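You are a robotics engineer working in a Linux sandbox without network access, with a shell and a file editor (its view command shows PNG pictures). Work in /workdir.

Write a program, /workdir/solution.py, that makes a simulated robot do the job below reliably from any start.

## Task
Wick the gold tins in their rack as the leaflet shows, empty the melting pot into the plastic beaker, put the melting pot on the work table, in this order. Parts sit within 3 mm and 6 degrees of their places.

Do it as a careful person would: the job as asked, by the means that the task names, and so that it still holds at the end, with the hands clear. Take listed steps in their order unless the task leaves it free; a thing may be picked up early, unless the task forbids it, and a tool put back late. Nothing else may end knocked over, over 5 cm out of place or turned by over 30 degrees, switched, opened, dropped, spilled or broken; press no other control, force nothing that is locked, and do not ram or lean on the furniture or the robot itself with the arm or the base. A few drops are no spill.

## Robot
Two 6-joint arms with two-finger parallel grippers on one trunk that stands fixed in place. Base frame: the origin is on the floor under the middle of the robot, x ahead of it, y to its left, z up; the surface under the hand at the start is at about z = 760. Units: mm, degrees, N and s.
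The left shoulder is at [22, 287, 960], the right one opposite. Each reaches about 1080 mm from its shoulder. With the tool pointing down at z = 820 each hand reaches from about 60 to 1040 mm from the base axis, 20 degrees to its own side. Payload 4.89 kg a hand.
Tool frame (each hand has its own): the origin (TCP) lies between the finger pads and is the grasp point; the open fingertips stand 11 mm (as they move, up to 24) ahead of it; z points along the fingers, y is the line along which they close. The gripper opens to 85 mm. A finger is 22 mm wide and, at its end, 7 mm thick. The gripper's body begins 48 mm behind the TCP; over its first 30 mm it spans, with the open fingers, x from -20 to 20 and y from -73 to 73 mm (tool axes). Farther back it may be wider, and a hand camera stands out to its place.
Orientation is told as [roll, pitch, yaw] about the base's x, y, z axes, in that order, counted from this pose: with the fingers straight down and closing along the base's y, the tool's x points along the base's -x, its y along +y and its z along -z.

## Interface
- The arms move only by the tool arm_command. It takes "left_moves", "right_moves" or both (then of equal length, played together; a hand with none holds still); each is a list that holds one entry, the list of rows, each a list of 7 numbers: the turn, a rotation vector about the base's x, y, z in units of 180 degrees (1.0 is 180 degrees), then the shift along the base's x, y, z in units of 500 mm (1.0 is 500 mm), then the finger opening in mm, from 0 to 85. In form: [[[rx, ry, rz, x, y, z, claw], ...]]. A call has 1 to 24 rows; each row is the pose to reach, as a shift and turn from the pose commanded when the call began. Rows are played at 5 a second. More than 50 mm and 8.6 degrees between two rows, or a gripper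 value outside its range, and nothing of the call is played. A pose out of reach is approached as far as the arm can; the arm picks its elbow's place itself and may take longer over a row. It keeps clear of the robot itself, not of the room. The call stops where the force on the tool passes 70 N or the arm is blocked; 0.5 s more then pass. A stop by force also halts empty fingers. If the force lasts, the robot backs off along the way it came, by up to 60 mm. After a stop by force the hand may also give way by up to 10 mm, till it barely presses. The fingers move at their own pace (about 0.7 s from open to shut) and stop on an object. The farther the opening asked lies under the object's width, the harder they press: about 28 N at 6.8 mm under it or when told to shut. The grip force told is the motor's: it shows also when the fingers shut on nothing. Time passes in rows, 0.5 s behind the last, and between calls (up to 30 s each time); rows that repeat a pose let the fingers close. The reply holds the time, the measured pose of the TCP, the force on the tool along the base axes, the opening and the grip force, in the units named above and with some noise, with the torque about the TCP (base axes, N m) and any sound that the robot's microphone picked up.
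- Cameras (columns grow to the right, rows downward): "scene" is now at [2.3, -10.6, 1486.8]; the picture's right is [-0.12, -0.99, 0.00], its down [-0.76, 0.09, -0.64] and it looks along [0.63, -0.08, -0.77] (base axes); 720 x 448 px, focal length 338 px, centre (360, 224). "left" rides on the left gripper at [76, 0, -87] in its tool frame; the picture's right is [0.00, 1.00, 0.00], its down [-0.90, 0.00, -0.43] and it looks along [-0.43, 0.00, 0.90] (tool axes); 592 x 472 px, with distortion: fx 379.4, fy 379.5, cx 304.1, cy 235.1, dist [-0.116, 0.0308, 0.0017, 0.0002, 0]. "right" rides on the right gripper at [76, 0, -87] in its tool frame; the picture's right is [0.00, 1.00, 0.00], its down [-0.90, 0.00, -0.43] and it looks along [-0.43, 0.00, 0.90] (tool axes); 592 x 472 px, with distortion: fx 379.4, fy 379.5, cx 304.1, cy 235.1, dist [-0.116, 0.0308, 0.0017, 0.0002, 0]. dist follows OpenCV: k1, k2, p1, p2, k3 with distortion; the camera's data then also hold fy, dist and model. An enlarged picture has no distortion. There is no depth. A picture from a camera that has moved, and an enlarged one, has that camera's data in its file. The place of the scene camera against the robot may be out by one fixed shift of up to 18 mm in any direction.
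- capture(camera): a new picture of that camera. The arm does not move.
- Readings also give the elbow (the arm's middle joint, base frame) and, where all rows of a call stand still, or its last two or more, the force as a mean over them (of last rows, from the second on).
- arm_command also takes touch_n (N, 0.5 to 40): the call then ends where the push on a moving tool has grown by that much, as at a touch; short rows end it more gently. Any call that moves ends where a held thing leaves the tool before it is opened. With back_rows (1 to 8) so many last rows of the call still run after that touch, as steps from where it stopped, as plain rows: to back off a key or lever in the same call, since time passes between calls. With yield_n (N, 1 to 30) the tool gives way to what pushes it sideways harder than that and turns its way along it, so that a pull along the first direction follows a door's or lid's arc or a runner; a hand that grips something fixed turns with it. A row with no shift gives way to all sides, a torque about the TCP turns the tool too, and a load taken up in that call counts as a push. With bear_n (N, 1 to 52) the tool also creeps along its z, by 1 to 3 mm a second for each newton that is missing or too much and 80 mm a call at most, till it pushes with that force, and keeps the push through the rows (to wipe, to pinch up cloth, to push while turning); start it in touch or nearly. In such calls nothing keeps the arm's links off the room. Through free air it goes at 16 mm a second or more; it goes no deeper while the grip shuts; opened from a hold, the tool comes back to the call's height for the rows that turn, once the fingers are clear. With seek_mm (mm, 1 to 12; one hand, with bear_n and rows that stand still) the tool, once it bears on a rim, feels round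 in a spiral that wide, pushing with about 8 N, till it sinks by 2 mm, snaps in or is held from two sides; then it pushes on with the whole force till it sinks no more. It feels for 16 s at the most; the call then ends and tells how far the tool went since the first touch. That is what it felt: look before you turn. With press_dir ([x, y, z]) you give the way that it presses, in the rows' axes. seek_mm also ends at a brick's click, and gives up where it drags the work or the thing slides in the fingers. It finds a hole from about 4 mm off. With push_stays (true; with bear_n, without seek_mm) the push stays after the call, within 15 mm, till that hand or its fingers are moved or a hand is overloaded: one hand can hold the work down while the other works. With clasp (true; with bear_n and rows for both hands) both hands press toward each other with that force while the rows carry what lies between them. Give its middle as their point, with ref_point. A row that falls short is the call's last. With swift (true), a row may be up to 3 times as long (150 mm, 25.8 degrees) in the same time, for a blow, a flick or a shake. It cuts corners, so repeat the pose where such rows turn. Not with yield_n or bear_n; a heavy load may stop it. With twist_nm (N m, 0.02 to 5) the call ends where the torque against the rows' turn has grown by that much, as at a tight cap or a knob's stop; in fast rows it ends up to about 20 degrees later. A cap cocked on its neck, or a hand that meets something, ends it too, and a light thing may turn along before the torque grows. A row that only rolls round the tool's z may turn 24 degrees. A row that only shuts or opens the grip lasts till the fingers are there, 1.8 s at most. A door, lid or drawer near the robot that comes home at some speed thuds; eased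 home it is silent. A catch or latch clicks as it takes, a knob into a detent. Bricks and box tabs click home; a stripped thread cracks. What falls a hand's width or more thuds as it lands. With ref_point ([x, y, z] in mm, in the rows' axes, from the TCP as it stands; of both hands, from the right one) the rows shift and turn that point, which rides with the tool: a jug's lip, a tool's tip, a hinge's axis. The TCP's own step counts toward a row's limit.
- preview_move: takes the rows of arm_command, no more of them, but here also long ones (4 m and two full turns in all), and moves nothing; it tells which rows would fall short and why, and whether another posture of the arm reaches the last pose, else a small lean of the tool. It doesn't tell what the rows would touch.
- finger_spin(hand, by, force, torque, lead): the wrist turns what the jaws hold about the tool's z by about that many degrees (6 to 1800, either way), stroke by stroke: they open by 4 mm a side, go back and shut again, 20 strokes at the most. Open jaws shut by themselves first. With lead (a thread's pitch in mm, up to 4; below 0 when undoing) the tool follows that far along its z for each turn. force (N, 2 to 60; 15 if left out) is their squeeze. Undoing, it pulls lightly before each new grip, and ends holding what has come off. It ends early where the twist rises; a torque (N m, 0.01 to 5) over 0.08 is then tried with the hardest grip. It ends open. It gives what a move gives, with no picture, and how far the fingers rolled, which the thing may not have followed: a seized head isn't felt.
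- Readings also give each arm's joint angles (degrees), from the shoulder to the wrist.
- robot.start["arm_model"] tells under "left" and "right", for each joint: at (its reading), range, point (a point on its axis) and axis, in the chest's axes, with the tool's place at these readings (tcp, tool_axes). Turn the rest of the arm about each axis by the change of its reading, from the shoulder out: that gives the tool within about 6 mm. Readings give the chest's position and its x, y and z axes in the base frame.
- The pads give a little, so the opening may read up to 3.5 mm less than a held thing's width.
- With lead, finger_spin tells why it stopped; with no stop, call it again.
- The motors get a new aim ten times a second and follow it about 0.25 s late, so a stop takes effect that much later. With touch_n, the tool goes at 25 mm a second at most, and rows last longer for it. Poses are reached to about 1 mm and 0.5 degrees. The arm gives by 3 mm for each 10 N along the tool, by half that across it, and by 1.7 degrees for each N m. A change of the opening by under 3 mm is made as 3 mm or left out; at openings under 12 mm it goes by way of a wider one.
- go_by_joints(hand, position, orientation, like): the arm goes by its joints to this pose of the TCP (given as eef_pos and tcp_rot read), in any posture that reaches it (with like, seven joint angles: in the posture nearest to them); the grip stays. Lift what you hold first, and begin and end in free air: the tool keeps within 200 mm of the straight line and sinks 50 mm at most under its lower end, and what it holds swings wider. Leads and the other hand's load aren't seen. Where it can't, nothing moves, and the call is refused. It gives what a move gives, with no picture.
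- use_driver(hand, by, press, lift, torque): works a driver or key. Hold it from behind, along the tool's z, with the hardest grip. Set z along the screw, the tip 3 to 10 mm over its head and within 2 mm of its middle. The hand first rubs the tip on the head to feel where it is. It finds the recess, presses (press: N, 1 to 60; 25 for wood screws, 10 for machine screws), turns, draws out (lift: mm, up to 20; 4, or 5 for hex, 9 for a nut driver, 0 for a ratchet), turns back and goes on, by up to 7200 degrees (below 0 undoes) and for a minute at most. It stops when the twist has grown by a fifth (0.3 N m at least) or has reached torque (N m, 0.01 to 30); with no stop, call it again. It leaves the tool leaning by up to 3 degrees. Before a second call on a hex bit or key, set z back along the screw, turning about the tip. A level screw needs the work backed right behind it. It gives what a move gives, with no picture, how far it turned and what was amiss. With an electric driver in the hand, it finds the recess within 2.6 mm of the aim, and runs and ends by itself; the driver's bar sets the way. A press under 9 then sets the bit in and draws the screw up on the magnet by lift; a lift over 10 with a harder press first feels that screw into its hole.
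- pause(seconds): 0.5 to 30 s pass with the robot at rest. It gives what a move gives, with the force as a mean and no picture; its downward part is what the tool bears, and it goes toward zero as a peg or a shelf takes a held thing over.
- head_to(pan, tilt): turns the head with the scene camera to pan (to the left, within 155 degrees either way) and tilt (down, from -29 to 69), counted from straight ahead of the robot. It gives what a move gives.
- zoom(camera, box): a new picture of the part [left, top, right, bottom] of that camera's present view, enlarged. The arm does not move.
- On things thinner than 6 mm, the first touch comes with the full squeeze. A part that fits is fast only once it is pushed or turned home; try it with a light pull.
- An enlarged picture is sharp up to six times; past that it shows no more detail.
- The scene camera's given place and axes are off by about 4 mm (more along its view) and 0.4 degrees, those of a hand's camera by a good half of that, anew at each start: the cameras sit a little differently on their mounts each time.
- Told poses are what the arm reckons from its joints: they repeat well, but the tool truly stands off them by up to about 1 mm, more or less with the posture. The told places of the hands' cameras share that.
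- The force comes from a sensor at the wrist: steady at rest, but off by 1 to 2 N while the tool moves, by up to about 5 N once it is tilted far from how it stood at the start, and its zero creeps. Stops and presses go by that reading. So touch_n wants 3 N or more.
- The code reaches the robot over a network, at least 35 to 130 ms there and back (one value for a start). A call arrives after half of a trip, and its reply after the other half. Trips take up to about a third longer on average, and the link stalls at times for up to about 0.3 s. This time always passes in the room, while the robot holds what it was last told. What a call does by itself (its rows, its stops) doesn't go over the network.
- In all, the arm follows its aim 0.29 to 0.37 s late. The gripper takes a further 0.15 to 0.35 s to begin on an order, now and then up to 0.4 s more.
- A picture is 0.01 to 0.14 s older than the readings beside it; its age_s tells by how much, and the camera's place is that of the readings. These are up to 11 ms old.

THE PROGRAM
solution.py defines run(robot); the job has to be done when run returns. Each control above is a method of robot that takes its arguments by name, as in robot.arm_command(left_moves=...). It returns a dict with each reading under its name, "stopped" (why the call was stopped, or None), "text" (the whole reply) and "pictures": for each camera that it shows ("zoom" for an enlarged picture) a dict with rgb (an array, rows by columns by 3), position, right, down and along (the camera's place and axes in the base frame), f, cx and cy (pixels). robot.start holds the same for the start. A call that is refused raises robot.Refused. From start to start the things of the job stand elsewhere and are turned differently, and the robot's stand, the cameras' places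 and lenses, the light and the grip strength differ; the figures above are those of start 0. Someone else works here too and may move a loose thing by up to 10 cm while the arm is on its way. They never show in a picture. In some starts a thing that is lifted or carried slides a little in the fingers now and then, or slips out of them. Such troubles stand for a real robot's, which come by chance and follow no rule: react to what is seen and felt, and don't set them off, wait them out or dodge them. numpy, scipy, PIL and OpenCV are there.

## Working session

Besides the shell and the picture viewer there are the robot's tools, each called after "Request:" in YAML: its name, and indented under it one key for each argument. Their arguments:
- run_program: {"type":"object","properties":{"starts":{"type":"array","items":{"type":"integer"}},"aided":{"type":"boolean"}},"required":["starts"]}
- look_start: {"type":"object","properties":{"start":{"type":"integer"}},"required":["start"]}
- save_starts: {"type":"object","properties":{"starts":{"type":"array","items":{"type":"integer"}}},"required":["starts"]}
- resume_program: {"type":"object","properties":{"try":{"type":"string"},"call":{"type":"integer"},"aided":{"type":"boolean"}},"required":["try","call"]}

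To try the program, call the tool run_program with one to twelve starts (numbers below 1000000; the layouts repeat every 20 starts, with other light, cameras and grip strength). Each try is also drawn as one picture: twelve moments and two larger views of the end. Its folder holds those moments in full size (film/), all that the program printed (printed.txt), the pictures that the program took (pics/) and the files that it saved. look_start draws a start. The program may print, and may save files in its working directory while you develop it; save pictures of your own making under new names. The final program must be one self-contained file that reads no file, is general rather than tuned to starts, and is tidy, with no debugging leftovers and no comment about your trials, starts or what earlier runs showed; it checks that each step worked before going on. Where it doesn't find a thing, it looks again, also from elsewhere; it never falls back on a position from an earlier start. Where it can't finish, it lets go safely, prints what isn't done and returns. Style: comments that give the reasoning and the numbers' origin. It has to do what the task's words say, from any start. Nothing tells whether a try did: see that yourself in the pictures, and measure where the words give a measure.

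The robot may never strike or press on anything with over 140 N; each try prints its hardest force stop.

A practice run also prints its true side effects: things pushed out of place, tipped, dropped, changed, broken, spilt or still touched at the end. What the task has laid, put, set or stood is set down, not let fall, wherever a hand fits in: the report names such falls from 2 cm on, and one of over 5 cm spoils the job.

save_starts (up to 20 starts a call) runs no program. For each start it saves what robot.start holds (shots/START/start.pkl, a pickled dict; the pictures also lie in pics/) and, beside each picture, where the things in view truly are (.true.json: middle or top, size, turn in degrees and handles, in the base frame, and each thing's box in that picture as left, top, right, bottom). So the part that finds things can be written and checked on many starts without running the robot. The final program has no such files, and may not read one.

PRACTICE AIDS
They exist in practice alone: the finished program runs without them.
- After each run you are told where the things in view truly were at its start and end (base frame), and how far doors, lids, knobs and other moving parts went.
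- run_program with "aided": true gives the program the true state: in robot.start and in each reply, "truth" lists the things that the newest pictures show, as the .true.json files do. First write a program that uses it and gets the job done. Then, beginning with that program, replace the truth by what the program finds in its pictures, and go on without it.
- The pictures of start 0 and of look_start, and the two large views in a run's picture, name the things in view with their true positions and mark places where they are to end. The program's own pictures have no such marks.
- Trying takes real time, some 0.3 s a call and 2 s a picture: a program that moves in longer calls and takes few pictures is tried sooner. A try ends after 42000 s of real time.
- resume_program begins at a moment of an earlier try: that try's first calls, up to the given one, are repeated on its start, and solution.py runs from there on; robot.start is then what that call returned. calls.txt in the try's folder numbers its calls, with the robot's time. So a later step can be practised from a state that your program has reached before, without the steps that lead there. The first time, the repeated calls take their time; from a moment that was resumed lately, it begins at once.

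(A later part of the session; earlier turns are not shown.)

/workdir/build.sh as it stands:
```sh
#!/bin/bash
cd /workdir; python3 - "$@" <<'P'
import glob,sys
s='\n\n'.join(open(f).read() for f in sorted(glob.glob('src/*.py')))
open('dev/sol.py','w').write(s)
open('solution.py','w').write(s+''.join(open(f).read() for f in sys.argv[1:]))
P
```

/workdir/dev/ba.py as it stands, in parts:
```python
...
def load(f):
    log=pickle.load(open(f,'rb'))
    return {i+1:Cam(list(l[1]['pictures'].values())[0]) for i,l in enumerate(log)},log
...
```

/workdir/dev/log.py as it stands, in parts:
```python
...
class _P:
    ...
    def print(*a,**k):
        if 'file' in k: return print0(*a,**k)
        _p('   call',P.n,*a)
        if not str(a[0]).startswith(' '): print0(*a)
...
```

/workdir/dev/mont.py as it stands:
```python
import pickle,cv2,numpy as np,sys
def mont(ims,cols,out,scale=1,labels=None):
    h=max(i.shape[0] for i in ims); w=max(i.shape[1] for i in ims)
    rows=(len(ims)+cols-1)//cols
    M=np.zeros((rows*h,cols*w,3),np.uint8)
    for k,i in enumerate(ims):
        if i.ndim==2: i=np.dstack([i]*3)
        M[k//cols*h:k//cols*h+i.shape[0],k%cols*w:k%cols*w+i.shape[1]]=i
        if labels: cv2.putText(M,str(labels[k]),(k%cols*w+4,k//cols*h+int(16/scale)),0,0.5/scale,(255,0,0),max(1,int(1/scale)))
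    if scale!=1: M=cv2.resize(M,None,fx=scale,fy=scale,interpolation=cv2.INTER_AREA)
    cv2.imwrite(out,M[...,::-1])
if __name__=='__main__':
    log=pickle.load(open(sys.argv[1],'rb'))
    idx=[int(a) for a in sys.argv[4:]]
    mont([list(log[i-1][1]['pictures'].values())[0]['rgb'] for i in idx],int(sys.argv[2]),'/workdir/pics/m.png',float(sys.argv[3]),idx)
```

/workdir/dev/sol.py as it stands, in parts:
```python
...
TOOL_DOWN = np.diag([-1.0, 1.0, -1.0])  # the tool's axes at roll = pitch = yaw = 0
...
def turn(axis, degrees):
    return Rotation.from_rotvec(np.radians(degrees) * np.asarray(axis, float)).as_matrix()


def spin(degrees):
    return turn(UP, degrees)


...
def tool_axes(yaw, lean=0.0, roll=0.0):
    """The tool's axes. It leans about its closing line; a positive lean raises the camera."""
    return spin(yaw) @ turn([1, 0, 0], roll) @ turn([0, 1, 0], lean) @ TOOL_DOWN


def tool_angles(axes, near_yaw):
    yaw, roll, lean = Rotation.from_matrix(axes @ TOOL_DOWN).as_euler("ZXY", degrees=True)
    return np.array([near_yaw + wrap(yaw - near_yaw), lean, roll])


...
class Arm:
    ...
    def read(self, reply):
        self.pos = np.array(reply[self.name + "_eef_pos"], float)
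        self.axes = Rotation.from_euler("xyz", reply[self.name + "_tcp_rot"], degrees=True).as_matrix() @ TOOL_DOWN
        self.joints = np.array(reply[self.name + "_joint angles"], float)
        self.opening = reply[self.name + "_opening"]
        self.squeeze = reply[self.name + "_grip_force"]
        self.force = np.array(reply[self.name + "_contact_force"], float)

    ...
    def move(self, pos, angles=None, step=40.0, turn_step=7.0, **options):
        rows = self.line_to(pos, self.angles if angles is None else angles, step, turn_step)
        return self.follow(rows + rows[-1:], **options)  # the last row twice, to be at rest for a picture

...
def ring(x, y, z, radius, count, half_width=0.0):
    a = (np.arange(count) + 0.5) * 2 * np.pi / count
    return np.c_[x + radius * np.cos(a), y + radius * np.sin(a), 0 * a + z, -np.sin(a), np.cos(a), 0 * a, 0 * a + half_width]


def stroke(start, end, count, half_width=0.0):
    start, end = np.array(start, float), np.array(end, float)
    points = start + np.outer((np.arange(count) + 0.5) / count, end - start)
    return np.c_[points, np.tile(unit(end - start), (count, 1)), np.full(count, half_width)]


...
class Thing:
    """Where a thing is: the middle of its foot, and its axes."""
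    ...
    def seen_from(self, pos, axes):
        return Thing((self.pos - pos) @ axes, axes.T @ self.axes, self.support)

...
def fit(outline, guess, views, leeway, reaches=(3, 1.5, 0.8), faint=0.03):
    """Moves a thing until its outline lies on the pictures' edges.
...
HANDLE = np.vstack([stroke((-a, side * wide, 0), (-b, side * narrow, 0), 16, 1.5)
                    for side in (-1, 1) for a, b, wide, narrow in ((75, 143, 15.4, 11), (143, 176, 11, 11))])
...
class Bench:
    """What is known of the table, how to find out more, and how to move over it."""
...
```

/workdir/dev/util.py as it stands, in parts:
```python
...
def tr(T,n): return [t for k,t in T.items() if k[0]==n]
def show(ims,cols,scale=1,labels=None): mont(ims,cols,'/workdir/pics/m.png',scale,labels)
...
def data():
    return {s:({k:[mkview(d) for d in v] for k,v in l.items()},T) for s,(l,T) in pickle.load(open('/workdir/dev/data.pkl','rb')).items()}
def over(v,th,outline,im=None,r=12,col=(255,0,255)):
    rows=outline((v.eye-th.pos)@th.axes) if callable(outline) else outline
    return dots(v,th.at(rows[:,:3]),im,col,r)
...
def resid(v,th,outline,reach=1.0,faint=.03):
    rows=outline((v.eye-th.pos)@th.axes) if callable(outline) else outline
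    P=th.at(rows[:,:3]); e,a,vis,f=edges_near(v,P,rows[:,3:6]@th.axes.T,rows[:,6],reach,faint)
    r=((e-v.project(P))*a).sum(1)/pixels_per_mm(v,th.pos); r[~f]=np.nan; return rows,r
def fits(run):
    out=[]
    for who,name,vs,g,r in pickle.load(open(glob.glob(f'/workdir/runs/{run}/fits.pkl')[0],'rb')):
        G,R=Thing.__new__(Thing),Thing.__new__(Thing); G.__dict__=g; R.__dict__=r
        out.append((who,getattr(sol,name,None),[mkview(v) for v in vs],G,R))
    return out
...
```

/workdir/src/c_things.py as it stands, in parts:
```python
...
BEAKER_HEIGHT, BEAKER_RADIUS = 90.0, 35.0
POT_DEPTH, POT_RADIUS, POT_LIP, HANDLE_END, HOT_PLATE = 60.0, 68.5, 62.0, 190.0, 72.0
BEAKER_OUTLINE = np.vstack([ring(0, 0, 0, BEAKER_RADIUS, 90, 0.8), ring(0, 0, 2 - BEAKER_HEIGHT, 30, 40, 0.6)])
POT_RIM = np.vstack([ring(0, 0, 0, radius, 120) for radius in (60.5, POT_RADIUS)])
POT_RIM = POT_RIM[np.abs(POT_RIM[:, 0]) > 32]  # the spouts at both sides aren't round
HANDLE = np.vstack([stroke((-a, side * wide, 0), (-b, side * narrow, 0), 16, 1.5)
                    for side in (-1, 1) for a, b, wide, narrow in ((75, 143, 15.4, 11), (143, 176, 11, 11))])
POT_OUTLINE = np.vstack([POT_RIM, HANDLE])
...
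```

```bash
cd /workdir/dev && cat > t12.py <<'P'
from util import *
D=data()
F=fits('020_start2')
cases=[]
for s,(l,T) in D.items():
    t=tr(T,'melting pot')[0]; c=np.array(t['centre'])+45.5*spin(t['yaw']+90)[:,0]; c[2]=896
    cases.append((l['back'],Thing(c,spin(t['yaw']+90))))
cases.append((F[100][2],Thing((837.8,214.7,896),spin(-13))))
cases.append((F[119][2],Thing((613,-247,824),spin(0))))
# mean residual per ring and arc
for name,o in (('in',ring(0,0,0,60,120)),('out',ring(0,0,0,68.5,120))):
  for part,sel in (('far',o[:,0]>40),('near',o[:,0]<-40)):
    out=[]
    for vs,th in cases:
        r=[resid(v,th,o[sel],3.0)[1] for v in vs]; out.append(np.nanmedian(np.concatenate(r)))
    print(name,part,np.array(out))
for rin,zin,rout,zout,zh in ((60,0,68.5,0,-4.5),(59.5,-1,69,-1,-4.5),(59,-1,69,-2,-4.5),(60,0,69,-2,-4.5),(60,0,68,-1,-4.5)):
    rim=np.vstack([ring(0,0,zin,rin,120),ring(0,0,zout,rout,120)]); rim=rim[np.abs(rim[:,0])>32]
    o=np.vstack([rim,HANDLE+[0,0,zh,0,0,0,0]]); R=[]
    for vs,th in cases:
        r=fit(o,th,vs,(4,4,3,0,0,3)); R.append([*(r.pos-th.pos)@th.axes,r.support])
    R=np.array(R); print(rin,zin,rout,zout,R[:-2].mean(0),R[:-2].std(0),R[-2],R[-1])
P
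python3 t12.py
```

```text
in far [-0.64  0.47  0.01 -0.6  -0.5  -0.51 -0.3  -1.04 -0.88 -0.63 -0.52 -0.98]
in near [ 0.67 -0.14  0.87  1.48  1.53  1.22  1.14  1.31  0.77  0.63  1.7   1.73]
out far [-0.88 -0.1  -0.9  -0.86 -1.45 -1.04 -0.72 -1.63 -0.84 -1.1  -1.31 -1.46]
out near [-0.4  -0.62  0.04  0.5   0.42  0.32  0.53 -0.06 -0.4  -0.45  0.6   2.04]
60 0 68.5 0 [ 2.8  -0.12 -1.08  0.63] [0.69 0.88 1.02 0.04] [ 0.86 -0.7   1.48  0.71] [ 1.64 -0.2   0.85  0.89]
59.5 -1 69 -1 [ 2.79  0.35 -0.73  0.63] [0.6  0.7  0.8  0.03] [ 0.45 -0.65  2.36  0.89] [ 1.27 -0.14  1.94  0.85]
59 -1 69 -2 [ 3.05  0.18 -1.68  0.64] [0.78 0.78 0.68 0.05] [-1.06 -0.72  4.37  0.78] [-0.3  -0.09  3.92  0.84]
60 0 69 -2 [ 3.59 -0.09 -2.21  0.66] [0.78 0.81 0.9  0.05] [ 2.26 -0.36 -1.11  0.7 ] [ 1.88 -0.4   0.13  0.68]
60 0 68 -1 [ 2.15 -0.19 -0.9   0.56] [0.76 0.77 0.79 0.04] [-0.11 -0.63  3.6   0.6 ] [ 1.92 -0.32  0.15  0.7 ]
```

```bash
cd /workdir && python3 - <<'P'
def sub(f,a,b):
    s=open(f).read(); assert s.count(a)==1,(f,a,s.count(a)); open(f,'w').write(s.replace(a,b))
sub('src/c_things.py','''POT_DEPTH, POT_RADIUS, POT_LIP, HANDLE_END, HOT_PLATE = 60.0, 68.5, 62.0, 190.0, 72.0''','''POT_DEPTH, POT_RADIUS, POT_LIP, HOT_PLATE = 63.0, 69.0, 62.0, 72.0
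HANDLE_END, HANDLE_LEVEL = 192.0, -3.5''')
sub('src/c_things.py','for radius in (60.5, POT_RADIUS)','for radius in (59.5, POT_RADIUS)')
sub('src/c_things.py','''stroke((-a, side * wide, 0), (-b, side * narrow, 0), 16, 1.5)
                    for side in (-1, 1) for a, b, wide, narrow in ((75, 143, 15.4, 11), (143, 176, 11, 11))])''','''stroke((-a, side * wide, HANDLE_LEVEL), (-b, side * narrow, HANDLE_LEVEL), 16, 1.5)
                    for side in (-1, 1) for a, b, wide, narrow in ((77, 145, 15.4, 11), (145, 178, 11, 11))])''')
P
./build.sh dev/log.py; cd dev; cat > t13.py <<'P'
from util import *
F=fits('020_start2')
v=F[100][2][0]
pot=fit(POT_OUTLINE,F[100][3],[v],(3,3,0,0,0,2)); 
g=Thing(F[100][3].pos*[1,1,0]+[0,0,895.3],F[100][3].axes); pot=fit(POT_OUTLINE,g,[v],(3,3,0,0,0,2)); print(pot.pos,pot.yaw,pot.support)
h0=F[101][3]; old=F[100][4]
h0=Thing(h0.pos+h0.axes@((pot.pos-old.pos)@old.axes),h0.axes)
ims=[]
for i in (101,105,111,115):
    v=F[i][2][0]; out=[]
    for d in range(-4,25,4):
        R=turn([0,1,0],-d); pad=np.array([0,0,4.5])
        r=fit(POT_RIM,Thing(pad+R@(h0.pos-pad),R@h0.axes),[v],(3,1,3,1,3,0),(4,2,1.2))
        out.append(r); 
        if i==101: print(d,r.pos,tool_angles(r.axes.T,180),r.support, r.seen_from(pad,np.eye(3)).pos@r.axes)
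    b=max(out,key=lambda r:r.support); print(i,b.pos,tool_angles(b.axes.T,180),b.support,(b.pos-pad)@b.axes)
    ims.append(over(v,b,POT_OUTLINE))
show(ims,2)
P
python3 t13.py
```

```text
[840.76 213.18 895.3 ] -13.07012057609802 0.5681818181818182
-4 [56.6  -0.91 92.4 ] [180.67  62.04  -0.29] 0.2625 [104.16   2.08   8.8 ]
0 [46.83 -0.73 99.27] [179.95  62.82   0.11] 0.39375 [105.7    0.63  -1.64]
4 [41.41 -0.05 99.43] [180.46  67.05  -0.11] 0.6625 [103.56   0.87   1.11]
8 [ 35.78  -0.23 103.84] [180.16  71.37   0.03] 0.86875 [105.56   0.53   2.16]
12 [ 30.99   0.11 107.95] [180.51  74.11  -0.05] 0.40625 [107.97   0.86   1.48]
16 [ 18.06   0.34 112.72] [179.82  77.37   0.13] 0.2125 [109.55  -0.7   -6.05]
20 [ 13.23  -0.14 107.89] [180.06  85.37   0.08] 0.35 [104.12   0.26   4.85]
24 [  4.63  -0.14 111.87] [180.04  88.86   0.09] 0.31875 [107.44   0.23   2.5 ]
101 [ 35.78  -0.23 103.84] [180.16  71.37   0.03] 0.86875 [105.56   0.53   2.16]
105 [ 35.67  -0.24 103.94] [179.79  71.41   0.16] 0.9 [105.62  -0.14   2.11]
111 [ 35.66  -0.22 104.1 ] [179.81  71.29   0.15] 0.875 [105.78  -0.13   1.83]
115 [ 35.54  -0.08 104.26] [180.72  71.32  -0.16] 0.8375 [105.88   1.41   1.71]
```

View /workdir/pics/m.png

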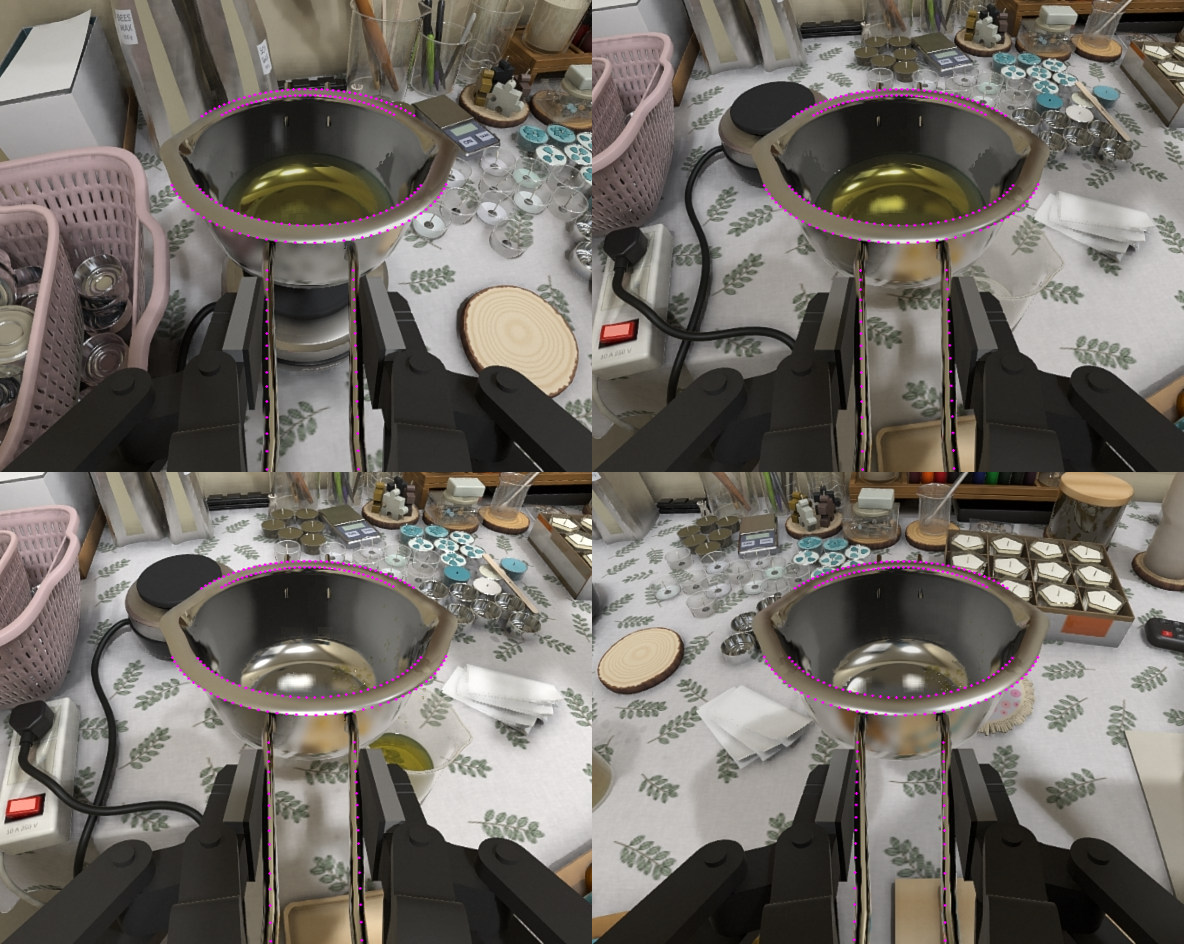

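```bash
cd /workdir/dev && cat > t14.py <<'P'
from util import *
import sys
M=pickle.load(open(glob.glob(f'/workdir/runs/{sys.argv[1]}/moves.pkl')[0],'rb'))
i=0;n=0
while i<len(M):
    if M[i][0]=='sink' and M[i][1]=='left':
        j=i
        while M[j][0]=='sink': j+=1
        print('---')
        for k in range(i-1,j+1):
            who,name,t,aim,ang,pos,axes,joints,force,op,sq,kw=M[k]
            rot=np.degrees(Rotation.from_matrix(axes@tool_axes(*ang).T).as_rotvec())
            print(who,aim[:2]-M[i-1][3][:2],pos[:2]-M[i-1][3][:2],'%.1f %.1f'%(aim[2],pos[2]),rot,joints-M[k-1][7])
        i=j; n+=1
        if n>=int(sys.argv[2]): break
    i+=1
P
python3 t14.py 020_start2 8 | sed -E 's/ +/ /g'
```

```text
---
put [0. 0.] [0.25 0.67] 826.5 826.1 [ 0.21 -0.13 -0.1 ] [0.8 2.9 0. 2. 4.1 0.7 0.8]
sink [-0.32 -0.79] [-0.85 -0.83] 824.0 824.0 [ 0.21 -0.13 -0.1 ] [0.1 0.1 0. 0. 0.2 0. 0.1]
sink [ 0.46 -0.07] [0.45 0.37] 821.0 820.9 [ 0.21 -0.13 -0.1 ] [-0.1 0.3 0. 0.2 0.4 0. -0.1]
sink [-0.07 -0.56] [ 0.45 -0.83] 818.7 818.9 [ 0.21 -0.13 -0.1 ] [ 0. 0.2 0. -0.1 0.2 0. 0.1]
sink [-0.59 0.16] [-0.65 0.47] 816.3 816.0 [ 0.21 -0.13 -0.1 ] [0. 0.1 0. 0.4 0.4 0. 0. ]
sink [-0.01 -0.43] [ 0.35 -0.63] 815.4 815.0 [ 0.21 -0.13 -0.1 ] [ 0. 0.2 0. -0.2 0. 0. 0. ]
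put [-0.43 0.08] [ 0.05 -0.13] 801.9 804.6 [ 0.21 -0.13 -0.1 ] [0. 0.8 0. 0.4 1.3 0. 0. ]
---
put [0. 0.] [-0.39 0.25] 828.1 828.7 [-0.17 0.31 0.2 ] [0.2 3. 0. 1.4 4.1 0.4 0.2]
sink [ 0.58 -0.14] [0.81 0.15] 824.6 825.1 [-0.17 0.31 0.2 ] [-0.1 0.4 0. 0. 0.3 0. 0. ]
sink [-0.04 -0.19] [-0.29 -0.05] 822.1 822.2 [-0.17 0.31 0.2 ] [0.1 0.1 0. 0.2 0.4 0. 0. ]
sink [ 0.43 -0.03] [-0.59 0.05] 820.1 820.1 [-0.17 0.31 0.2 ] [0. 0.2 0. 0.1 0.2 0. 0. ]
sink [1.21 0.02] [1.51 1.05] 818.1 818.3 [-0.17 0.31 0.2 ] [-0.2 0.2 0. 0. 0.2 0. -0.1]
sink [-0.11 -0.92] [-0.79 -0.05] 816.5 816.0 [-0.17 0.31 0.2 ] [0.2 0.1 0. 0.1 0.3 0. 0.1]
put [ 0.87 -0.77] [ 0.51 -0.35] 803.6 805.8 [-0.17 0.31 0.2 ] [-0.1 0.9 0. 0.2 1. 0. 0. ]
---
put [0. 0.] [-0.66 -0.17] 824.6 824.4 [-0.05 -0.3 0.1 ] [0.9 3.6 0. 0.9 3.7 2.6 0.8]
sink [0.49 0.2 ] [ 0.34 -0.37] 821.8 821.8 [-0.09 -0.17 0.1 ] [-0.1 0.3 0. 0. 0.3 -0.1 0. ]
sink [0.06 0.62] [-0.06 0.53] 819.2 818.9 [-0.09 -0.17 0.1 ] [ 0. 0.1 0. 0.3 0.4 0. -0.1]
sink [0.03 0.13] [-0.16 -0.27] 816.9 816.8 [-0.09 -0.17 0.1 ] [ 0.1 0.3 0. -0.1 0.1 0. 0.1]
sink [0.1 0.45] [0.14 0.83] 814.7 814.7 [-0.09 -0.17 0.1 ] [-0.1 0. 0. 0.2 0.3 0. 0. ]
sink [-0.13 -0.33] [ 0.04 -0.27] 813.1 812.9 [-0.09 -0.17 0.1 ] [ 0.1 0.2 0. -0.1 0.1 0. 0. ]
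put [-0.27 -0.01] [-0.66 -0.07] 799.9 802.7 [-0.09 -0.17 0.2 ] [0. 0.8 0. 0.4 1.2 0. 0. ]
---
put [0. 0.] [ 0.03 -0.43] 826.4 826.3 [ 0.07 0.27 -0.39] [0.2 3.6 0. 1.5 4.7 0.4 0.1]
sink [0.12 0.4 ] [ 0.03 -0.33] 823.5 823.1 [ 0.07 0.27 -0.39] [0. 0.3 0. 0.1 0.4 0. 0. ]
sink [0.25 0.69] [0.43 0.57] 821.3 820.8 [ 0.07 0.27 -0.39] [-0.1 0.1 0. 0.3 0.3 0. 0. ]
sink [-0.03 0.09] [ 0.33 -0.53] 818.9 819.0 [ 0.07 0.27 -0.39] [ 0.1 0.2 0. -0.1 0.2 0. 0. ]
sink [-0.21 0.59] [0.33 0.77] 816.3 816.3 [ 0.07 0.27 -0.39] [-0.1 0.2 0. 0.2 0.4 0. 0. ]
sink [-0.38 -0.21] [ 0.03 -0.43] 814.9 815.3 [ 0.07 0.27 -0.39] [ 0.1 0.2 0. -0.1 0.1 0. 0. ]
put [-0.26 0.18] [0.33 0.37] 801.0 807.7 [ 0.07 0.27 -0.39] [-0.1 0.6 0. 0.4 1. 0. 0. ]
---
put [0. 0.] [-0.65 -0.94] 824.8 824.8 [ 0.09 -0.38 0.17] [ 4.1 5.5 0. -1.5 1.6 9.5 4.3]
sink [0.45 0.89] [-0.15 -0.24] 821.8 822.1 [ 0.09 -0.38 0.17] [-0.1 0.1 0. 0.2 0.5 0. -0.1]
sink [0.41 1.08] [-0.35 0.06] 819.0 819.0 [ 0.09 -0.38 0.17] [0. 0.3 0. 0.1 0.3 0. 0. ]
sink [0.56 0.97] [ 0.45 -0.04] 816.8 817.1 [ 0.09 -0.38 0.17] [-0.1 0.2 0. 0. 0.2 0. 0. ]
sink [-0.09 0.95] [-0.55 -0.14] 814.5 815.0 [ 0.09 -0.38 0.17] [0.1 0.1 0. 0.2 0.3 0. 0. ]
sink [0.27 1.04] [-0.55 0.96] 812.8 812.9 [ 0.09 -0.38 0.17] [-0.1 0.1 0. 0.2 0.4 0. 0. ]
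put [0.62 0.03] [ 0.25 -0.04] 799.7 804.3 [ 0.09 -0.38 0.17] [0.1 0.9 0. 0. 0.8 0. 0. ]
---
put [0. 0.] [ 0.07 -0.05] 827.4 827.5 [-0.28 0.01 -0.3 ] [0.1 3.2 0. 1.9 5.1 0. 0.1]
sink [-0.07 0.22] [ 0.17 -0.05] 824.3 824.7 [-0.28 0.01 -0.3 ] [0. 0.2 0. 0.1 0.3 0. 0. ]
sink [-0.23 0.44] [-0.93 -0.05] 821.6 821.5 [-0.28 0.01 -0.3 ] [0.1 0.2 0. 0.2 0.5 0. 0.1]
sink [0.7 0.66] [0.37 0.95] 819.5 819.5 [-0.28 0.01 -0.3 ] [-0.2 0.2 0. 0.1 0.2 0. -0.2]
sink [ 0.34 -0.12] [ 0.27 -0.05] 817.4 817.5 [-0.28 0.01 -0.3 ] [ 0.1 0.2 0. -0.1 0.2 0. 0.1]
sink [0.07 0.1 ] [ 0.27 -0.05] 815.9 815.7 [-0.28 0.01 -0.3 ] [0. 0.2 0. 0.1 0.2 0. 0. ]
put [-0.19 0.32] [-0.13 0.35] 802.6 810.7 [-0.28 0.01 -0.3 ] [0. 0.4 0. 0.3 0.7 0. 0. ]
---
put [0. 0.] [-0.48 -0.14] 826.8 827.0 [0.11 0.07 0.18] [1.8 3.8 0. 1.1 4.6 4.5 1.9]
sink [0.53 0.07] [ 0.42 -0.44] 823.6 823.4 [0.11 0.07 0.18] [ 0. 0.3 0. 0. 0.4 0. -0.1]
sink [0.15 0.43] [ 0.32 -0.44] 821.5 821.6 [0.11 0.07 0.18] [0. 0.1 0. 0.1 0.2 0. 0. ]
sink [-0.12 0.8 ] [-0.58 0.46] 818.7 818.7 [0.11 0.07 0.18] [0. 0.2 0. 0.3 0.5 0. 0. ]
sink [0.51 0.26] [0.52 0.66] 816.8 816.9 [0.11 0.07 0.18] [-0.1 0.2 0. 0. 0.2 0. 0. ]
sink [ 0.04 -0.47] [-0.38 -0.44] 815.2 815.9 [0.11 0.07 0.18] [0.2 0.1 0. 0. 0.1 0. 0.1]
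put [ 0.46 -0.11] [ 0.22 -0.14] 801.1 810.7 [0.11 0.07 0.18] [-0.1 0.4 0. 0.1 0.5 0. -0.1]
---
put [0. 0.] [ 0.05 -0.12] 826.2 826.8 [0.03 0.25 0.24] [1.2 3.8 0. 0.9 4.1 3. 1.3]
sink [0.11 0.09] [ 0.15 -0.22] 822.7 823.0 [0.03 0.25 0.24] [0. 0.4 0. 0.2 0.4 0. 0. ]
sink [0.11 0.28] [-0.15 -0.42] 820.4 820.9 [0.03 0.25 0.24] [0. 0.1 0. 0. 0.3 0. 0. ]
sink [0.42 0.67] [0.05 0.78] 817.7 817.9 [0.03 0.25 0.24] [ 0. 0.2 0. 0.3 0.4 0. -0.1]
sink [ 0.52 -0.13] [-0.05 -0.22] 816.1 816.8 [0.03 0.25 0.24] [ 0. 0.2 0. -0.1 0. 0. 0.1]
sink [0.73 0.06] [ 0.85 -0.12] 814.0 813.9 [0.03 0.25 0.24] [ 0. 0.3 0. 0. 0.3 0. -0.1]
put [0.03 0.15] [-0.15 -0.02] 801.3 804.5 [-0.02 0.16 0.23] [0. 0.7 0. 0.4 1.2 0. 0.1]
```

```bash
cd /workdir/dev && cat > t15.py <<'P'
from util import *
import sys
M=pickle.load(open(glob.glob(f'/workdir/runs/{sys.argv[1]}/moves.pkl')[0],'rb'))
for k,m in enumerate(M):
    who,name,t,aim,ang,pos,axes,joints,force,op,sq,kw=m
    if 20<k<50 or 170<k<190:
        rot=Rotation.from_matrix(axes@TOOL_DOWN).as_euler('xyz',degrees=True); want=Rotation.from_matrix(tool_axes(*ang)@TOOL_DOWN).as_euler('xyz',degrees=True)
        print(k,who,name[0],aim,pos,pos-aim,want,rot,list(kw))
P
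python3 t15.py 020_start2 | sed -E 's/ +/ /g'
```

```text
21 sink l [ 433.16 -161.11 816.33] [ 433.1 -160.8 816. ] [-0.06 0.31 -0.33] [ 0.37 -0.47 75. ] [ 0.3 -0.7 74.9] []
22 sink l [ 433.74 -161.7 815.37] [ 434.1 -161.9 815. ] [ 0.36 -0.2 -0.37] [ 0.37 -0.47 75. ] [ 0.3 -0.7 74.9] []
23 put l [ 433.32 -161.18 801.92] [ 433.8 -161.4 804.6] [ 0.48 -0.22 2.68] [ 0.37 -0.47 75. ] [ 0.3 -0.7 74.9] ['touch_n']
24 put l [ 433.8 -161.4 804.6] [ 433.9 -161.3 804.7] [0.1 0.1 0.1] [ 0.37 -0.47 75. ] [ 0.6 -0. 74.9] []
25 put l [ 433.9 -161.3 874.7] [ 433.4 -161.2 875.2] [-0.5 0.1 0.5] [ 0.37 -0.47 75. ] [ 0.6 -0. 74.9] []
26 travel l [399.71 40.91 867.48] [399. 41.1 867.8] [-0.71 0.19 0.32] [ 0. 0. 75.] [-0. 0.1 75. ] []
27 fetch l [400.15 41.02 827.48] [399.9 41.6 827.7] [-0.25 0.58 0.22] [ 0. 0. 75.] [ 0.1 0.1 75. ] []
28 fetch l [400.15 41.02 797.48] [399.6 41.2 798.1] [-0.55 0.18 0.62] [ 0. 0. 75.] [-0. 0.1 75. ] ['touch_n']
29 fetch l [400.15 41.02 797.48] [399.6 41.2 798.1] [-0.55 0.18 0.62] [ 0. 0. 75.] [-0. 0.1 75. ] []
30 fetch l [400.15 41.02 867.48] [399.3 41.5 867.9] [-0.85 0.48 0.42] [ 0. 0. 75.] [-0. 0.1 75. ] []
31 travel l [ 494.21 -146.85 868.88] [ 493.7 -146.3 869.4] [-0.51 0.55 0.52] [ 0. 0.1 60. ] [ 0.1 0.4 60.1] []
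32 put l [ 493.89 -147.35 828.14] [ 493.5 -147.1 828.7] [-0.39 0.25 0.56] [ 0.21 -0.3 60. ] [ 0.4 0. 60.2] []
33 sink l [ 494.47 -147.49 824.58] [ 494.7 -147.2 825.1] [0.23 0.29 0.52] [ 0.21 -0.3 60. ] [ 0.4 0. 60.2] []
34 sink l [ 493.85 -147.53 822.13] [ 493.6 -147.4 822.2] [-0.25 0.13 0.07] [ 0.21 -0.3 60. ] [ 0.4 0. 60.2] []
35 sink l [ 494.32 -147.38 820.07] [ 493.3 -147.3 820.1] [-1.02 0.08 0.03] [ 0.21 -0.3 60. ] [ 0.4 0. 60.2] []
36 sink l [ 495.1 -147.32 818.11] [ 495.4 -146.3 818.3] [0.3 1.02 0.19] [ 0.21 -0.3 60. ] [ 0.4 0. 60.2] []
37 sink l [ 493.78 -148.27 816.46] [ 493.1 -147.4 816. ] [-0.68 0.87 -0.46] [ 0.21 -0.3 60. ] [ 0.4 0. 60.2] []
38 put l [ 494.76 -148.11 803.6 ] [ 494.4 -147.7 805.8] [-0.36 0.41 2.2 ] [ 0.21 -0.3 60. ] [ 0.4 0. 60.2] ['touch_n']
39 put l [ 494.4 -147.7 805.8] [ 494.3 -147.7 805.9] [-0.1 0. 0.1] [ 0.21 -0.3 60. ] [-0.1 -0.2 60.2] []
40 put l [ 494.3 -147.7 875.9] [ 494.1 -147.5 876.1] [-0.2 0.2 0.2] [ 0.21 -0.3 60. ] [-0.1 -0.2 60.2] []
41 travel l [ 494.73 -146.16 872.63] [ 494.1 -146.6 873.2] [-0.63 -0.44 0.57] [ 0. 0. 60.] [-0.1 -0.2 60.2] []
42 fetch l [ 494.85 -146.37 832.63] [ 494.5 -146.6 832.9] [-0.35 -0.23 0.27] [ 0. 0. 60.] [-0.1 -0.2 60.2] []
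43 fetch l [ 494.85 -146.37 802.63] [ 494.4 -146.7 802.4] [-0.45 -0.33 -0.23] [ 0. 0. 60.] [-0.1 -0.2 60.2] ['touch_n']
44 fetch l [ 494.85 -146.37 802.63] [ 494.4 -146.8 802.7] [-0.45 -0.43 0.07] [ 0. 0. 60.] [-0.1 -0.2 60.1] []
45 fetch l [ 494.85 -146.37 872.63] [ 494.5 -146.9 873.1] [-0.35 -0.53 0.47] [ 0. 0. 60.] [-0.1 -0.2 60.1] []
46 travel l [ 494.26 -146.78 868.23] [ 493.6 -147.1 868.4] [-0.66 -0.32 0.17] [-0. 2. 60.] [-0.2 2. 60.2] []
47 put l [ 494.26 -146.73 824.62] [ 493.6 -146.9 824.4] [-0.66 -0.17 -0.22] [ 0.19 -0.59 60. ] [-0.1 -0.7 60.1] []
48 sink l [ 494.75 -146.53 821.85] [ 494.6 -147.1 821.8] [-0.15 -0.57 -0.05] [ 0.19 -0.59 60. ] [ 0. -0.6 60.1] []
49 sink l [ 494.32 -146.11 819.17] [ 494.2 -146.2 818.9] [-0.12 -0.09 -0.27] [ 0.19 -0.59 60. ] [ 0. -0.6 60.1] []
171 travel r [ 433.95 -152.36 886.73] [ 433.4 -152.7 886.5] [-0.55 -0.34 -0.23] [ -0.01 -24. -90. ] [ -0.1 -23.9 -90.2] []
172 put r [ 434.05 -151.63 844.76] [ 433.7 -152. 844.5] [-0.35 -0.37 -0.26] [ -0.01 -24. -90. ] [ -0.1 -24. -90.2] []
173 sink r [ 434.51 -151.26 842.02] [ 434.9 -152.1 841.9] [ 0.39 -0.84 -0.12] [ -0.01 -24. -90. ] [ -0.1 -23.9 -90.2] []
174 sink r [ 433.77 -150.88 839.4 ] [ 433.9 -151. 839.7] [ 0.13 -0.12 0.3 ] [ -0.01 -24. -90. ] [ -0.1 -23.9 -90.2] []
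175 sink r [ 434.04 -151.6 836.47] [ 433.6 -152.4 836.7] [-0.44 -0.8 0.23] [ -0.01 -24. -90. ] [ -0.1 -24. -90.2] []
176 sink r [ 434.6 -150.83 834.53] [ 434.8 -151.1 834.8] [ 0.2 -0.27 0.27] [ -0.01 -24. -90. ] [ -0.1 -23.9 -90.2] []
177 sink r [ 433.96 -151.45 833.01] [ 433.8 -152.3 832.9] [-0.16 -0.85 -0.11] [ -0.01 -24. -90. ] [ -0.1 -24. -90.2] []
178 put r [ 434.33 -150.77 816.87] [ 434. -151.6 824.7] [-0.33 -0.83 7.83] [ -0.01 -24. -90. ] [ -0.1 -24. -90.2] ['touch_n']
179 put r [ 434. -151.6 824.7] [ 434. -151.6 824.7] [0. 0. 0.] [ -0.01 -24. -90. ] [ -0.1 -23.9 -90.2] []
180 put r [ 434. -151.6 894.7] [ 433.8 -151.7 895.5] [-0.2 -0.1 0.8] [ -0.01 -24. -90. ] [ -0.1 -23.9 -90.2] []
181 travel r [ 433.8 -159.84 893.01] [ 434.2 -159.6 893.4] [0.4 0.24 0.39] [ 0. 0. -90.] [ 0.2 -0.1 -90.2] []
182 fetch r [ 433.92 -159.33 853.01] [ 433.5 -159.5 853. ] [-0.42 -0.17 -0.01] [ 0. 0. -90.] [ 0.2 -0.1 -90.2] []
183 fetch r [ 433.92 -159.33 823.01] [ 433.6 -159.5 823.5] [-0.32 -0.17 0.49] [ 0. 0. -90.] [ 0.2 -0.1 -90.2] ['touch_n']
184 fetch r [ 433.92 -159.33 823.01] [ 433.6 -159.5 823.5] [-0.32 -0.17 0.49] [ 0. 0. -90.] [ 0.2 -0.1 -90.2] []
185 fetch r [ 433.92 -159.33 893.01] [ 433.9 -159.8 893.2] [-0.02 -0.47 0.19] [ 0. 0. -90.] [ -0.2 -0.1 -90.2] []
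186 travel r [ 433.97 -161.33 885.5 ] [ 434.6 -161.1 885.9] [0.63 0.23 0.4 ] [ 0. -0.1 -90. ] [ -0.2 -0.1 -90.2] []
187 put r [ 433.77 -161.58 843.4 ] [ 433.7 -161.6 843.7] [-0.07 -0.02 0.3 ] [ 0. -0.1 -90. ] [ -0.2 -0.1 -90.2] []
188 sink r [ 434.01 -161.57 840.1 ] [ 433.9 -161.4 840.3] [-0.11 0.17 0.2 ] [ 0. -0.1 -90. ] [ -0.2 -0.1 -90.2] []
189 sink r [ 434.06 -161.75 837.7 ] [ 433.9 -161.5 838.3] [-0.16 0.25 0.6 ] [ 0. -0.1 -90. ] [ -0.2 -0.1 -90.2] []
```

```bash
cd /workdir/dev && cat > t16.py <<'P'
from util import *
import sys
M=pickle.load(open(glob.glob(f'/workdir/runs/{sys.argv[1]}/moves.pkl')[0],'rb'))
for nm in('left','right'):
  for k,m in enumerate(M):
    who,name,t,aim,ang,pos,axes,joints,force,op,sq,kw=m
    if name!=nm: continue
    if who=='put' and kw: break
    print(k,who,name[0],aim,pos,pos-aim,pos-aim.round())
i=0
while i<len(M):
    if M[i][0]=='sink':
        j=i
        while M[j][0]=='sink': j+=1
        A=np.array([m[3] for m in M[i-1:j]]); P=np.array([m[5] for m in M[i-1:j]])
        out=[]
        for ax in range(3):
            os_=np.arange(-.5,.5,.02); sd=[np.std(P[:,ax]-np.round(A[:,ax]+o)) for o in os_]
            out.append('%.2f/%.2f'%(np.std(P[:,ax]-A[:,ax]),min(sd)))
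        print(M[i][1],out); i=j
    i+=1
P
python3 t16.py 020_start2 | sed -E 's/ +/ /g'
```

```text
0 travel l [ 480. 440. 1180.] [ 479.4 440. 1180.2] [-0.6 0. 0.2] [-0.6 0. 0.2]
2 travel l [ 622.01 214.24 1126.23] [ 622.4 214. 1126.3] [ 0.39 -0.24 0.07] [0.4 0. 0.3]
3 travel l [ 554.58 15.56 1066.53] [ 554.4 15.7 1065.7] [-0.18 0.14 -0.83] [-0.6 -0.3 -1.3]
4 travel l [ 569.6 114.24 1112.87] [ 569.4 114.9 1112.7] [-0.2 0.66 -0.17] [-0.6 0.9 -0.3]
5 travel l [ 554.58 212.93 1066.53] [ 554.1 213. 1066.6] [-0.48 0.07 0.07] [-0.9 0. -0.4]
6 travel l [405.51 153.47 977.53] [406.2 154. 977.4] [ 0.69 0.53 -0.13] [ 0.2 1. -0.6]
7 travel l [413.74 77.5 951.93] [413.6 77.3 952. ] [-0.14 -0.2 0.07] [-0.4 0.3 0. ]
8 travel l [440.19 52.24 983.3 ] [440.3 53. 983.5] [0.11 0.76 0.2 ] [0.3 1. 0.5]
9 travel l [ 544.71 85.89 1004.22] [ 544.5 86.2 1004.2] [-0.21 0.31 -0.02] [-0.5 0.2 0.2]
10 travel l [ 504.31 -20.09 1012.72] [ 503.9 -20.3 1012.5] [-0.41 -0.21 -0.22] [-0.1 -0.3 -0.5]
11 travel l [483.4 29.91 867.16] [483.4 30.4 866.6] [-0. 0.49 -0.56] [ 0.4 0.4 -0.4]
12 fetch l [483.76 30.17 827.16] [483.3 30.3 827.3] [-0.46 0.13 0.14] [-0.7 0.3 0.3]
13 fetch l [483.76 30.17 797.16] [484. 29.8 796.8] [ 0.24 -0.37 -0.36] [ 0. -0.2 -0.2]
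14 fetch l [483.76 30.17 797.16] [484. 29.8 796.9] [ 0.24 -0.37 -0.26] [ 0. -0.2 -0.1]
15 fetch l [483.76 30.17 867.16] [484. 30.7 867.3] [0.24 0.53 0.14] [0. 0.7 0.3]
16 travel l [ 443.43 -160.55 867.73] [ 442.8 -160.4 867.4] [-0.63 0.15 -0.33] [-0.2 0.6 -0.6]
17 put l [ 433.75 -161.27 826.55] [ 434. -160.6 826.1] [ 0.25 0.67 -0.45] [ 0. 0.4 -0.9]
18 sink l [ 433.43 -162.05 823.99] [ 432.9 -162.1 824. ] [-0.53 -0.05 0.01] [-0.1 -0.1 0. ]
19 sink l [ 434.21 -161.34 821.04] [ 434.2 -160.9 820.9] [-0.01 0.44 -0.14] [ 0.2 0.1 -0.1]
20 sink l [ 433.69 -161.83 818.68] [ 434.2 -162.1 818.9] [ 0.51 -0.27 0.22] [ 0.2 -0.1 -0.1]
21 sink l [ 433.16 -161.11 816.33] [ 433.1 -160.8 816. ] [-0.06 0.31 -0.33] [0.1 0.2 0. ]
22 sink l [ 433.74 -161.7 815.37] [ 434.1 -161.9 815. ] [ 0.36 -0.2 -0.37] [0.1 0.1 0. ]
1 travel r [ 480. -440. 1180.] [ 480.2 -440.1 1180.6] [ 0.2 -0.1 0.6] [ 0.2 -0.1 0.6]
114 travel r [ 363.06 -510.2 1155.53] [ 363.4 -509.9 1155.9] [0.34 0.3 0.37] [ 0.4 0.1 -0.1]
115 travel r [ 397.72 -429.3 1116.02] [ 397.9 -428.8 1116. ] [ 0.18 0.5 -0.02] [-0.1 0.2 0. ]
116 travel r [ 533.02 -412.52 1131.06] [ 533.7 -412.5 1130.9] [ 0.68 0.02 -0.16] [ 0.7 0.5 -0.1]
117 travel r [ 519.4 -262.19 956.92] [ 519.2 -261.9 957.4] [-0.2 0.29 0.48] [0.2 0.1 0.4]
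118 travel r [ 454.96 -215.52 943.24] [ 455.2 -215.1 944.1] [0.24 0.42 0.86] [0.2 0.9 1.1]
119 travel r [ 367.66 -251.71 943.24] [ 368.1 -251.7 943.5] [0.44 0.01 0.26] [0.1 0.3 0.5]
120 travel r [ 403.16 -339.04 944.15] [ 402.7 -338.5 944.4] [-0.46 0.54 0.25] [-0.3 0.5 0.4]
121 travel r [ 541.69 -310.09 879.92] [ 541.9 -309.9 880.3] [0.21 0.19 0.38] [-0.1 0.1 0.3]
122 fetch r [ 541.88 -310.11 839.92] [ 542. -310. 841.] [0.12 0.11 1.08] [0. 0. 1.]
123 fetch r [ 541.88 -310.11 809.92] [ 541.8 -310. 810.4] [-0.08 0.11 0.48] [-0.2 0. 0.4]
124 fetch r [ 541.88 -310.11 809.92] [ 541.7 -310. 810.4] [-0.18 0.11 0.48] [-0.3 0. 0.4]
125 fetch r [ 541.88 -310.11 879.92] [ 541.6 -309.8 880.5] [-0.28 0.31 0.58] [-0.4 0.2 0.5]
126 travel r [ 419.4 -101.21 886.56] [ 419.4 -101.4 886.9] [-0. -0.19 0.34] [ 0.4 -0.4 -0.1]
127 put r [ 420. -100.89 843.53] [ 420.5 -100.9 843.9] [ 0.5 -0.01 0.37] [ 0.5 0.1 -0.1]
128 sink r [ 419.49 -100.78 840.15] [ 419.8 -100.9 840.8] [ 0.31 -0.12 0.65] [0.8 0.1 0.8]
129 sink r [ 419.69 -100.68 837.38] [ 419.6 -101. 838.1] [-0.09 -0.32 0.72] [-0.4 0. 1.1]
130 sink r [ 420.08 -100.47 834.81] [420.6 -99.7 835. ] [0.52 0.77 0.19] [0.6 0.3 0. ]
131 sink r [ 419.48 -101.57 833.33] [ 419.7 -100.9 834. ] [0.22 0.67 0.67] [0.7 1.1 1. ]
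132 sink r [ 419.78 -101.46 831.36] [ 419.8 -100.6 832. ] [0.02 0.86 0.64] [-0.2 0.4 1. ]
left ['0.34/0.11', '0.35/0.17', '0.23/0.07']
left ['0.47/0.41', '0.37/0.11', '0.34/0.23']
left ['0.26/0.31', '0.31/0.11', '0.10/0.17']
left ['0.22/0.17', '0.31/0.09', '0.31/0.19']
left ['0.23/0.17', '0.36/0.33', '0.18/0.11']
left ['0.33/0.11', '0.25/0.00', '0.16/0.09']
left ['0.25/0.10', '0.40/0.41', '0.28/0.21']
left ['0.25/0.11', '0.25/0.10', '0.27/0.07']
right ['0.23/0.11', '0.47/0.14', '0.19/0.09']
right ['0.36/0.12', '0.34/0.34', '0.40/0.18']
right ['0.23/0.09', '0.34/0.18', '0.37/0.38']
right ['0.30/0.11', '0.30/0.15', '0.22/0.14']
right ['0.12/0.08', '0.26/0.09', '0.28/0.17']
right ['0.39/0.16', '0.33/0.17', '0.26/0.20']
right ['0.38/0.34', '0.26/0.14', '0.31/0.24']
```

```bash
cd /workdir && cat > dev/exp3.py <<'P'


def run(robot):
    np.set_printoptions(precision=2,suppress=True)
    b=Bench(robot); a=b.left
    a.move((450,-100,1000),(60,0,0))
    out=open('dev.txt','w')
    def cmd(tag,rv,sh,rows=2,**k):
        p0,r0=a.pos,a.axes
        r=robot.arm_command(left_moves=[[[*(np.array(rv)/180).tolist(),*(np.array(sh)/500).tolist(),85]]*rows],**k); a.read(r)
        print(tag,rv,sh,'->',a.pos-p0,np.degrees(Rotation.from_matrix(a.axes@r0.T).as_rotvec()),a.pos,file=out)
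        return r
    for i in range(10): r=cmd('x',[0,0,0],[0.3,0,0])
    print(r['text'],file=out)
    for i in range(8): cmd('y',[0,0,0],[0,-0.3,-2])
    for i in range(8): cmd('ry',[0,0.2,0],[0,0,0])
    for i in range(6): cmd('rx',[-0.35,0,0],[0,0,-2])
    for i in range(6): cmd('ref',[0,0,1],[0,0,0],ref_point=[17.0,0,0])
    for i in range(6): cmd('touch',[0,0,0],[0.3,0,-2],touch_n=3.0)
P
./build.sh dev/exp3.py
```

```text
(no output)
```

Request:
run_program:
  starts: [2]
  aided: true

```text
start 2: the program ran to its end; ended at 53 s after 45 calls; force stops 0; side effects: none; picture: runs/021_start2/film.png
truly, at the start (base frame, mm): wicking rack middle [457.0, -124.0, 790.0], turned -77.0 degrees; gold tealight tin middle [482.0, 117.0, 773.0], turned -7.0 degrees; gold tealight tin middle [484.0, 30.0, 773.0], turned -35.0 degrees; gold tealight tin middle [403.0, 113.0, 773.0], turned -93.0 degrees; gold tealight tin middle [400.0, 41.0, 773.0], turned -93.0 degrees; tabbed wick middle [360.0, -401.0, 780.0], turned -155.0 degrees; tabbed wick middle [361.0, -346.0, 780.0], turned 150.0 degrees; tabbed wick middle [541.0, -310.0, 780.0], turned 57.0 degrees; tabbed wick middle [541.0, -419.0, 780.0], turned -138.0 degrees; wick bar middle [455.0, -335.0, 779.0], turned -90.0 degrees; wick bar middle [505.0, -335.0, 779.0], turned -90.0 degrees; melting pot middle [793.0, 225.0, 864.0], turned -103.0 degrees; plastic beaker middle [602.0, 47.0, 805.0], turned -24.0 degrees; work table top [765.0, -423.0, 760.0], turned -90.0 degrees; tin board middle [437.0, 75.0, 764.0], turned -93.0 degrees; wick board middle [450.0, -335.0, 767.0], turned -90.0 degrees
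truly, at the end (base frame, mm): wicking rack middle [457.0, -124.0, 790.0], turned -77.0 degrees; gold tealight tin middle [482.0, 117.0, 773.0], turned -7.0 degrees; gold tealight tin middle [484.0, 30.0, 773.0], turned -35.0 degrees; gold tealight tin middle [403.0, 113.0, 773.0], turned -93.0 degrees; gold tealight tin middle [400.0, 41.0, 773.0], turned -93.0 degrees; tabbed wick middle [360.0, -401.0, 780.0], turned -155.0 degrees; tabbed wick middle [361.0, -346.0, 780.0], turned 150.0 degrees; tabbed wick middle [541.0, -310.0, 780.0], turned 57.0 degrees; tabbed wick middle [541.0, -419.0, 780.0], turned -138.0 degrees; wick bar middle [455.0, -335.0, 779.0], turned -90.0 degrees; wick bar middle [505.0, -335.0, 779.0], turned -90.0 degrees; melting pot middle [793.0, 225.0, 864.0], turned -103.0 degrees; plastic beaker middle [602.0, 47.0, 805.0], turned -24.0 degrees; work table top [765.0, -423.0, 760.0], turned -90.0 degrees; tin board middle [437.0, 75.0, 764.0], turned -93.0 degrees; paper tissue middle [674.0, -102.0, 765.0], its own corners [[688.0, -54.0, 762.0], [684.0, -54.0, 762.0], [684.0, -54.0, 763.0], [688.0, -55.0, 764.0]], 28% lying open
```

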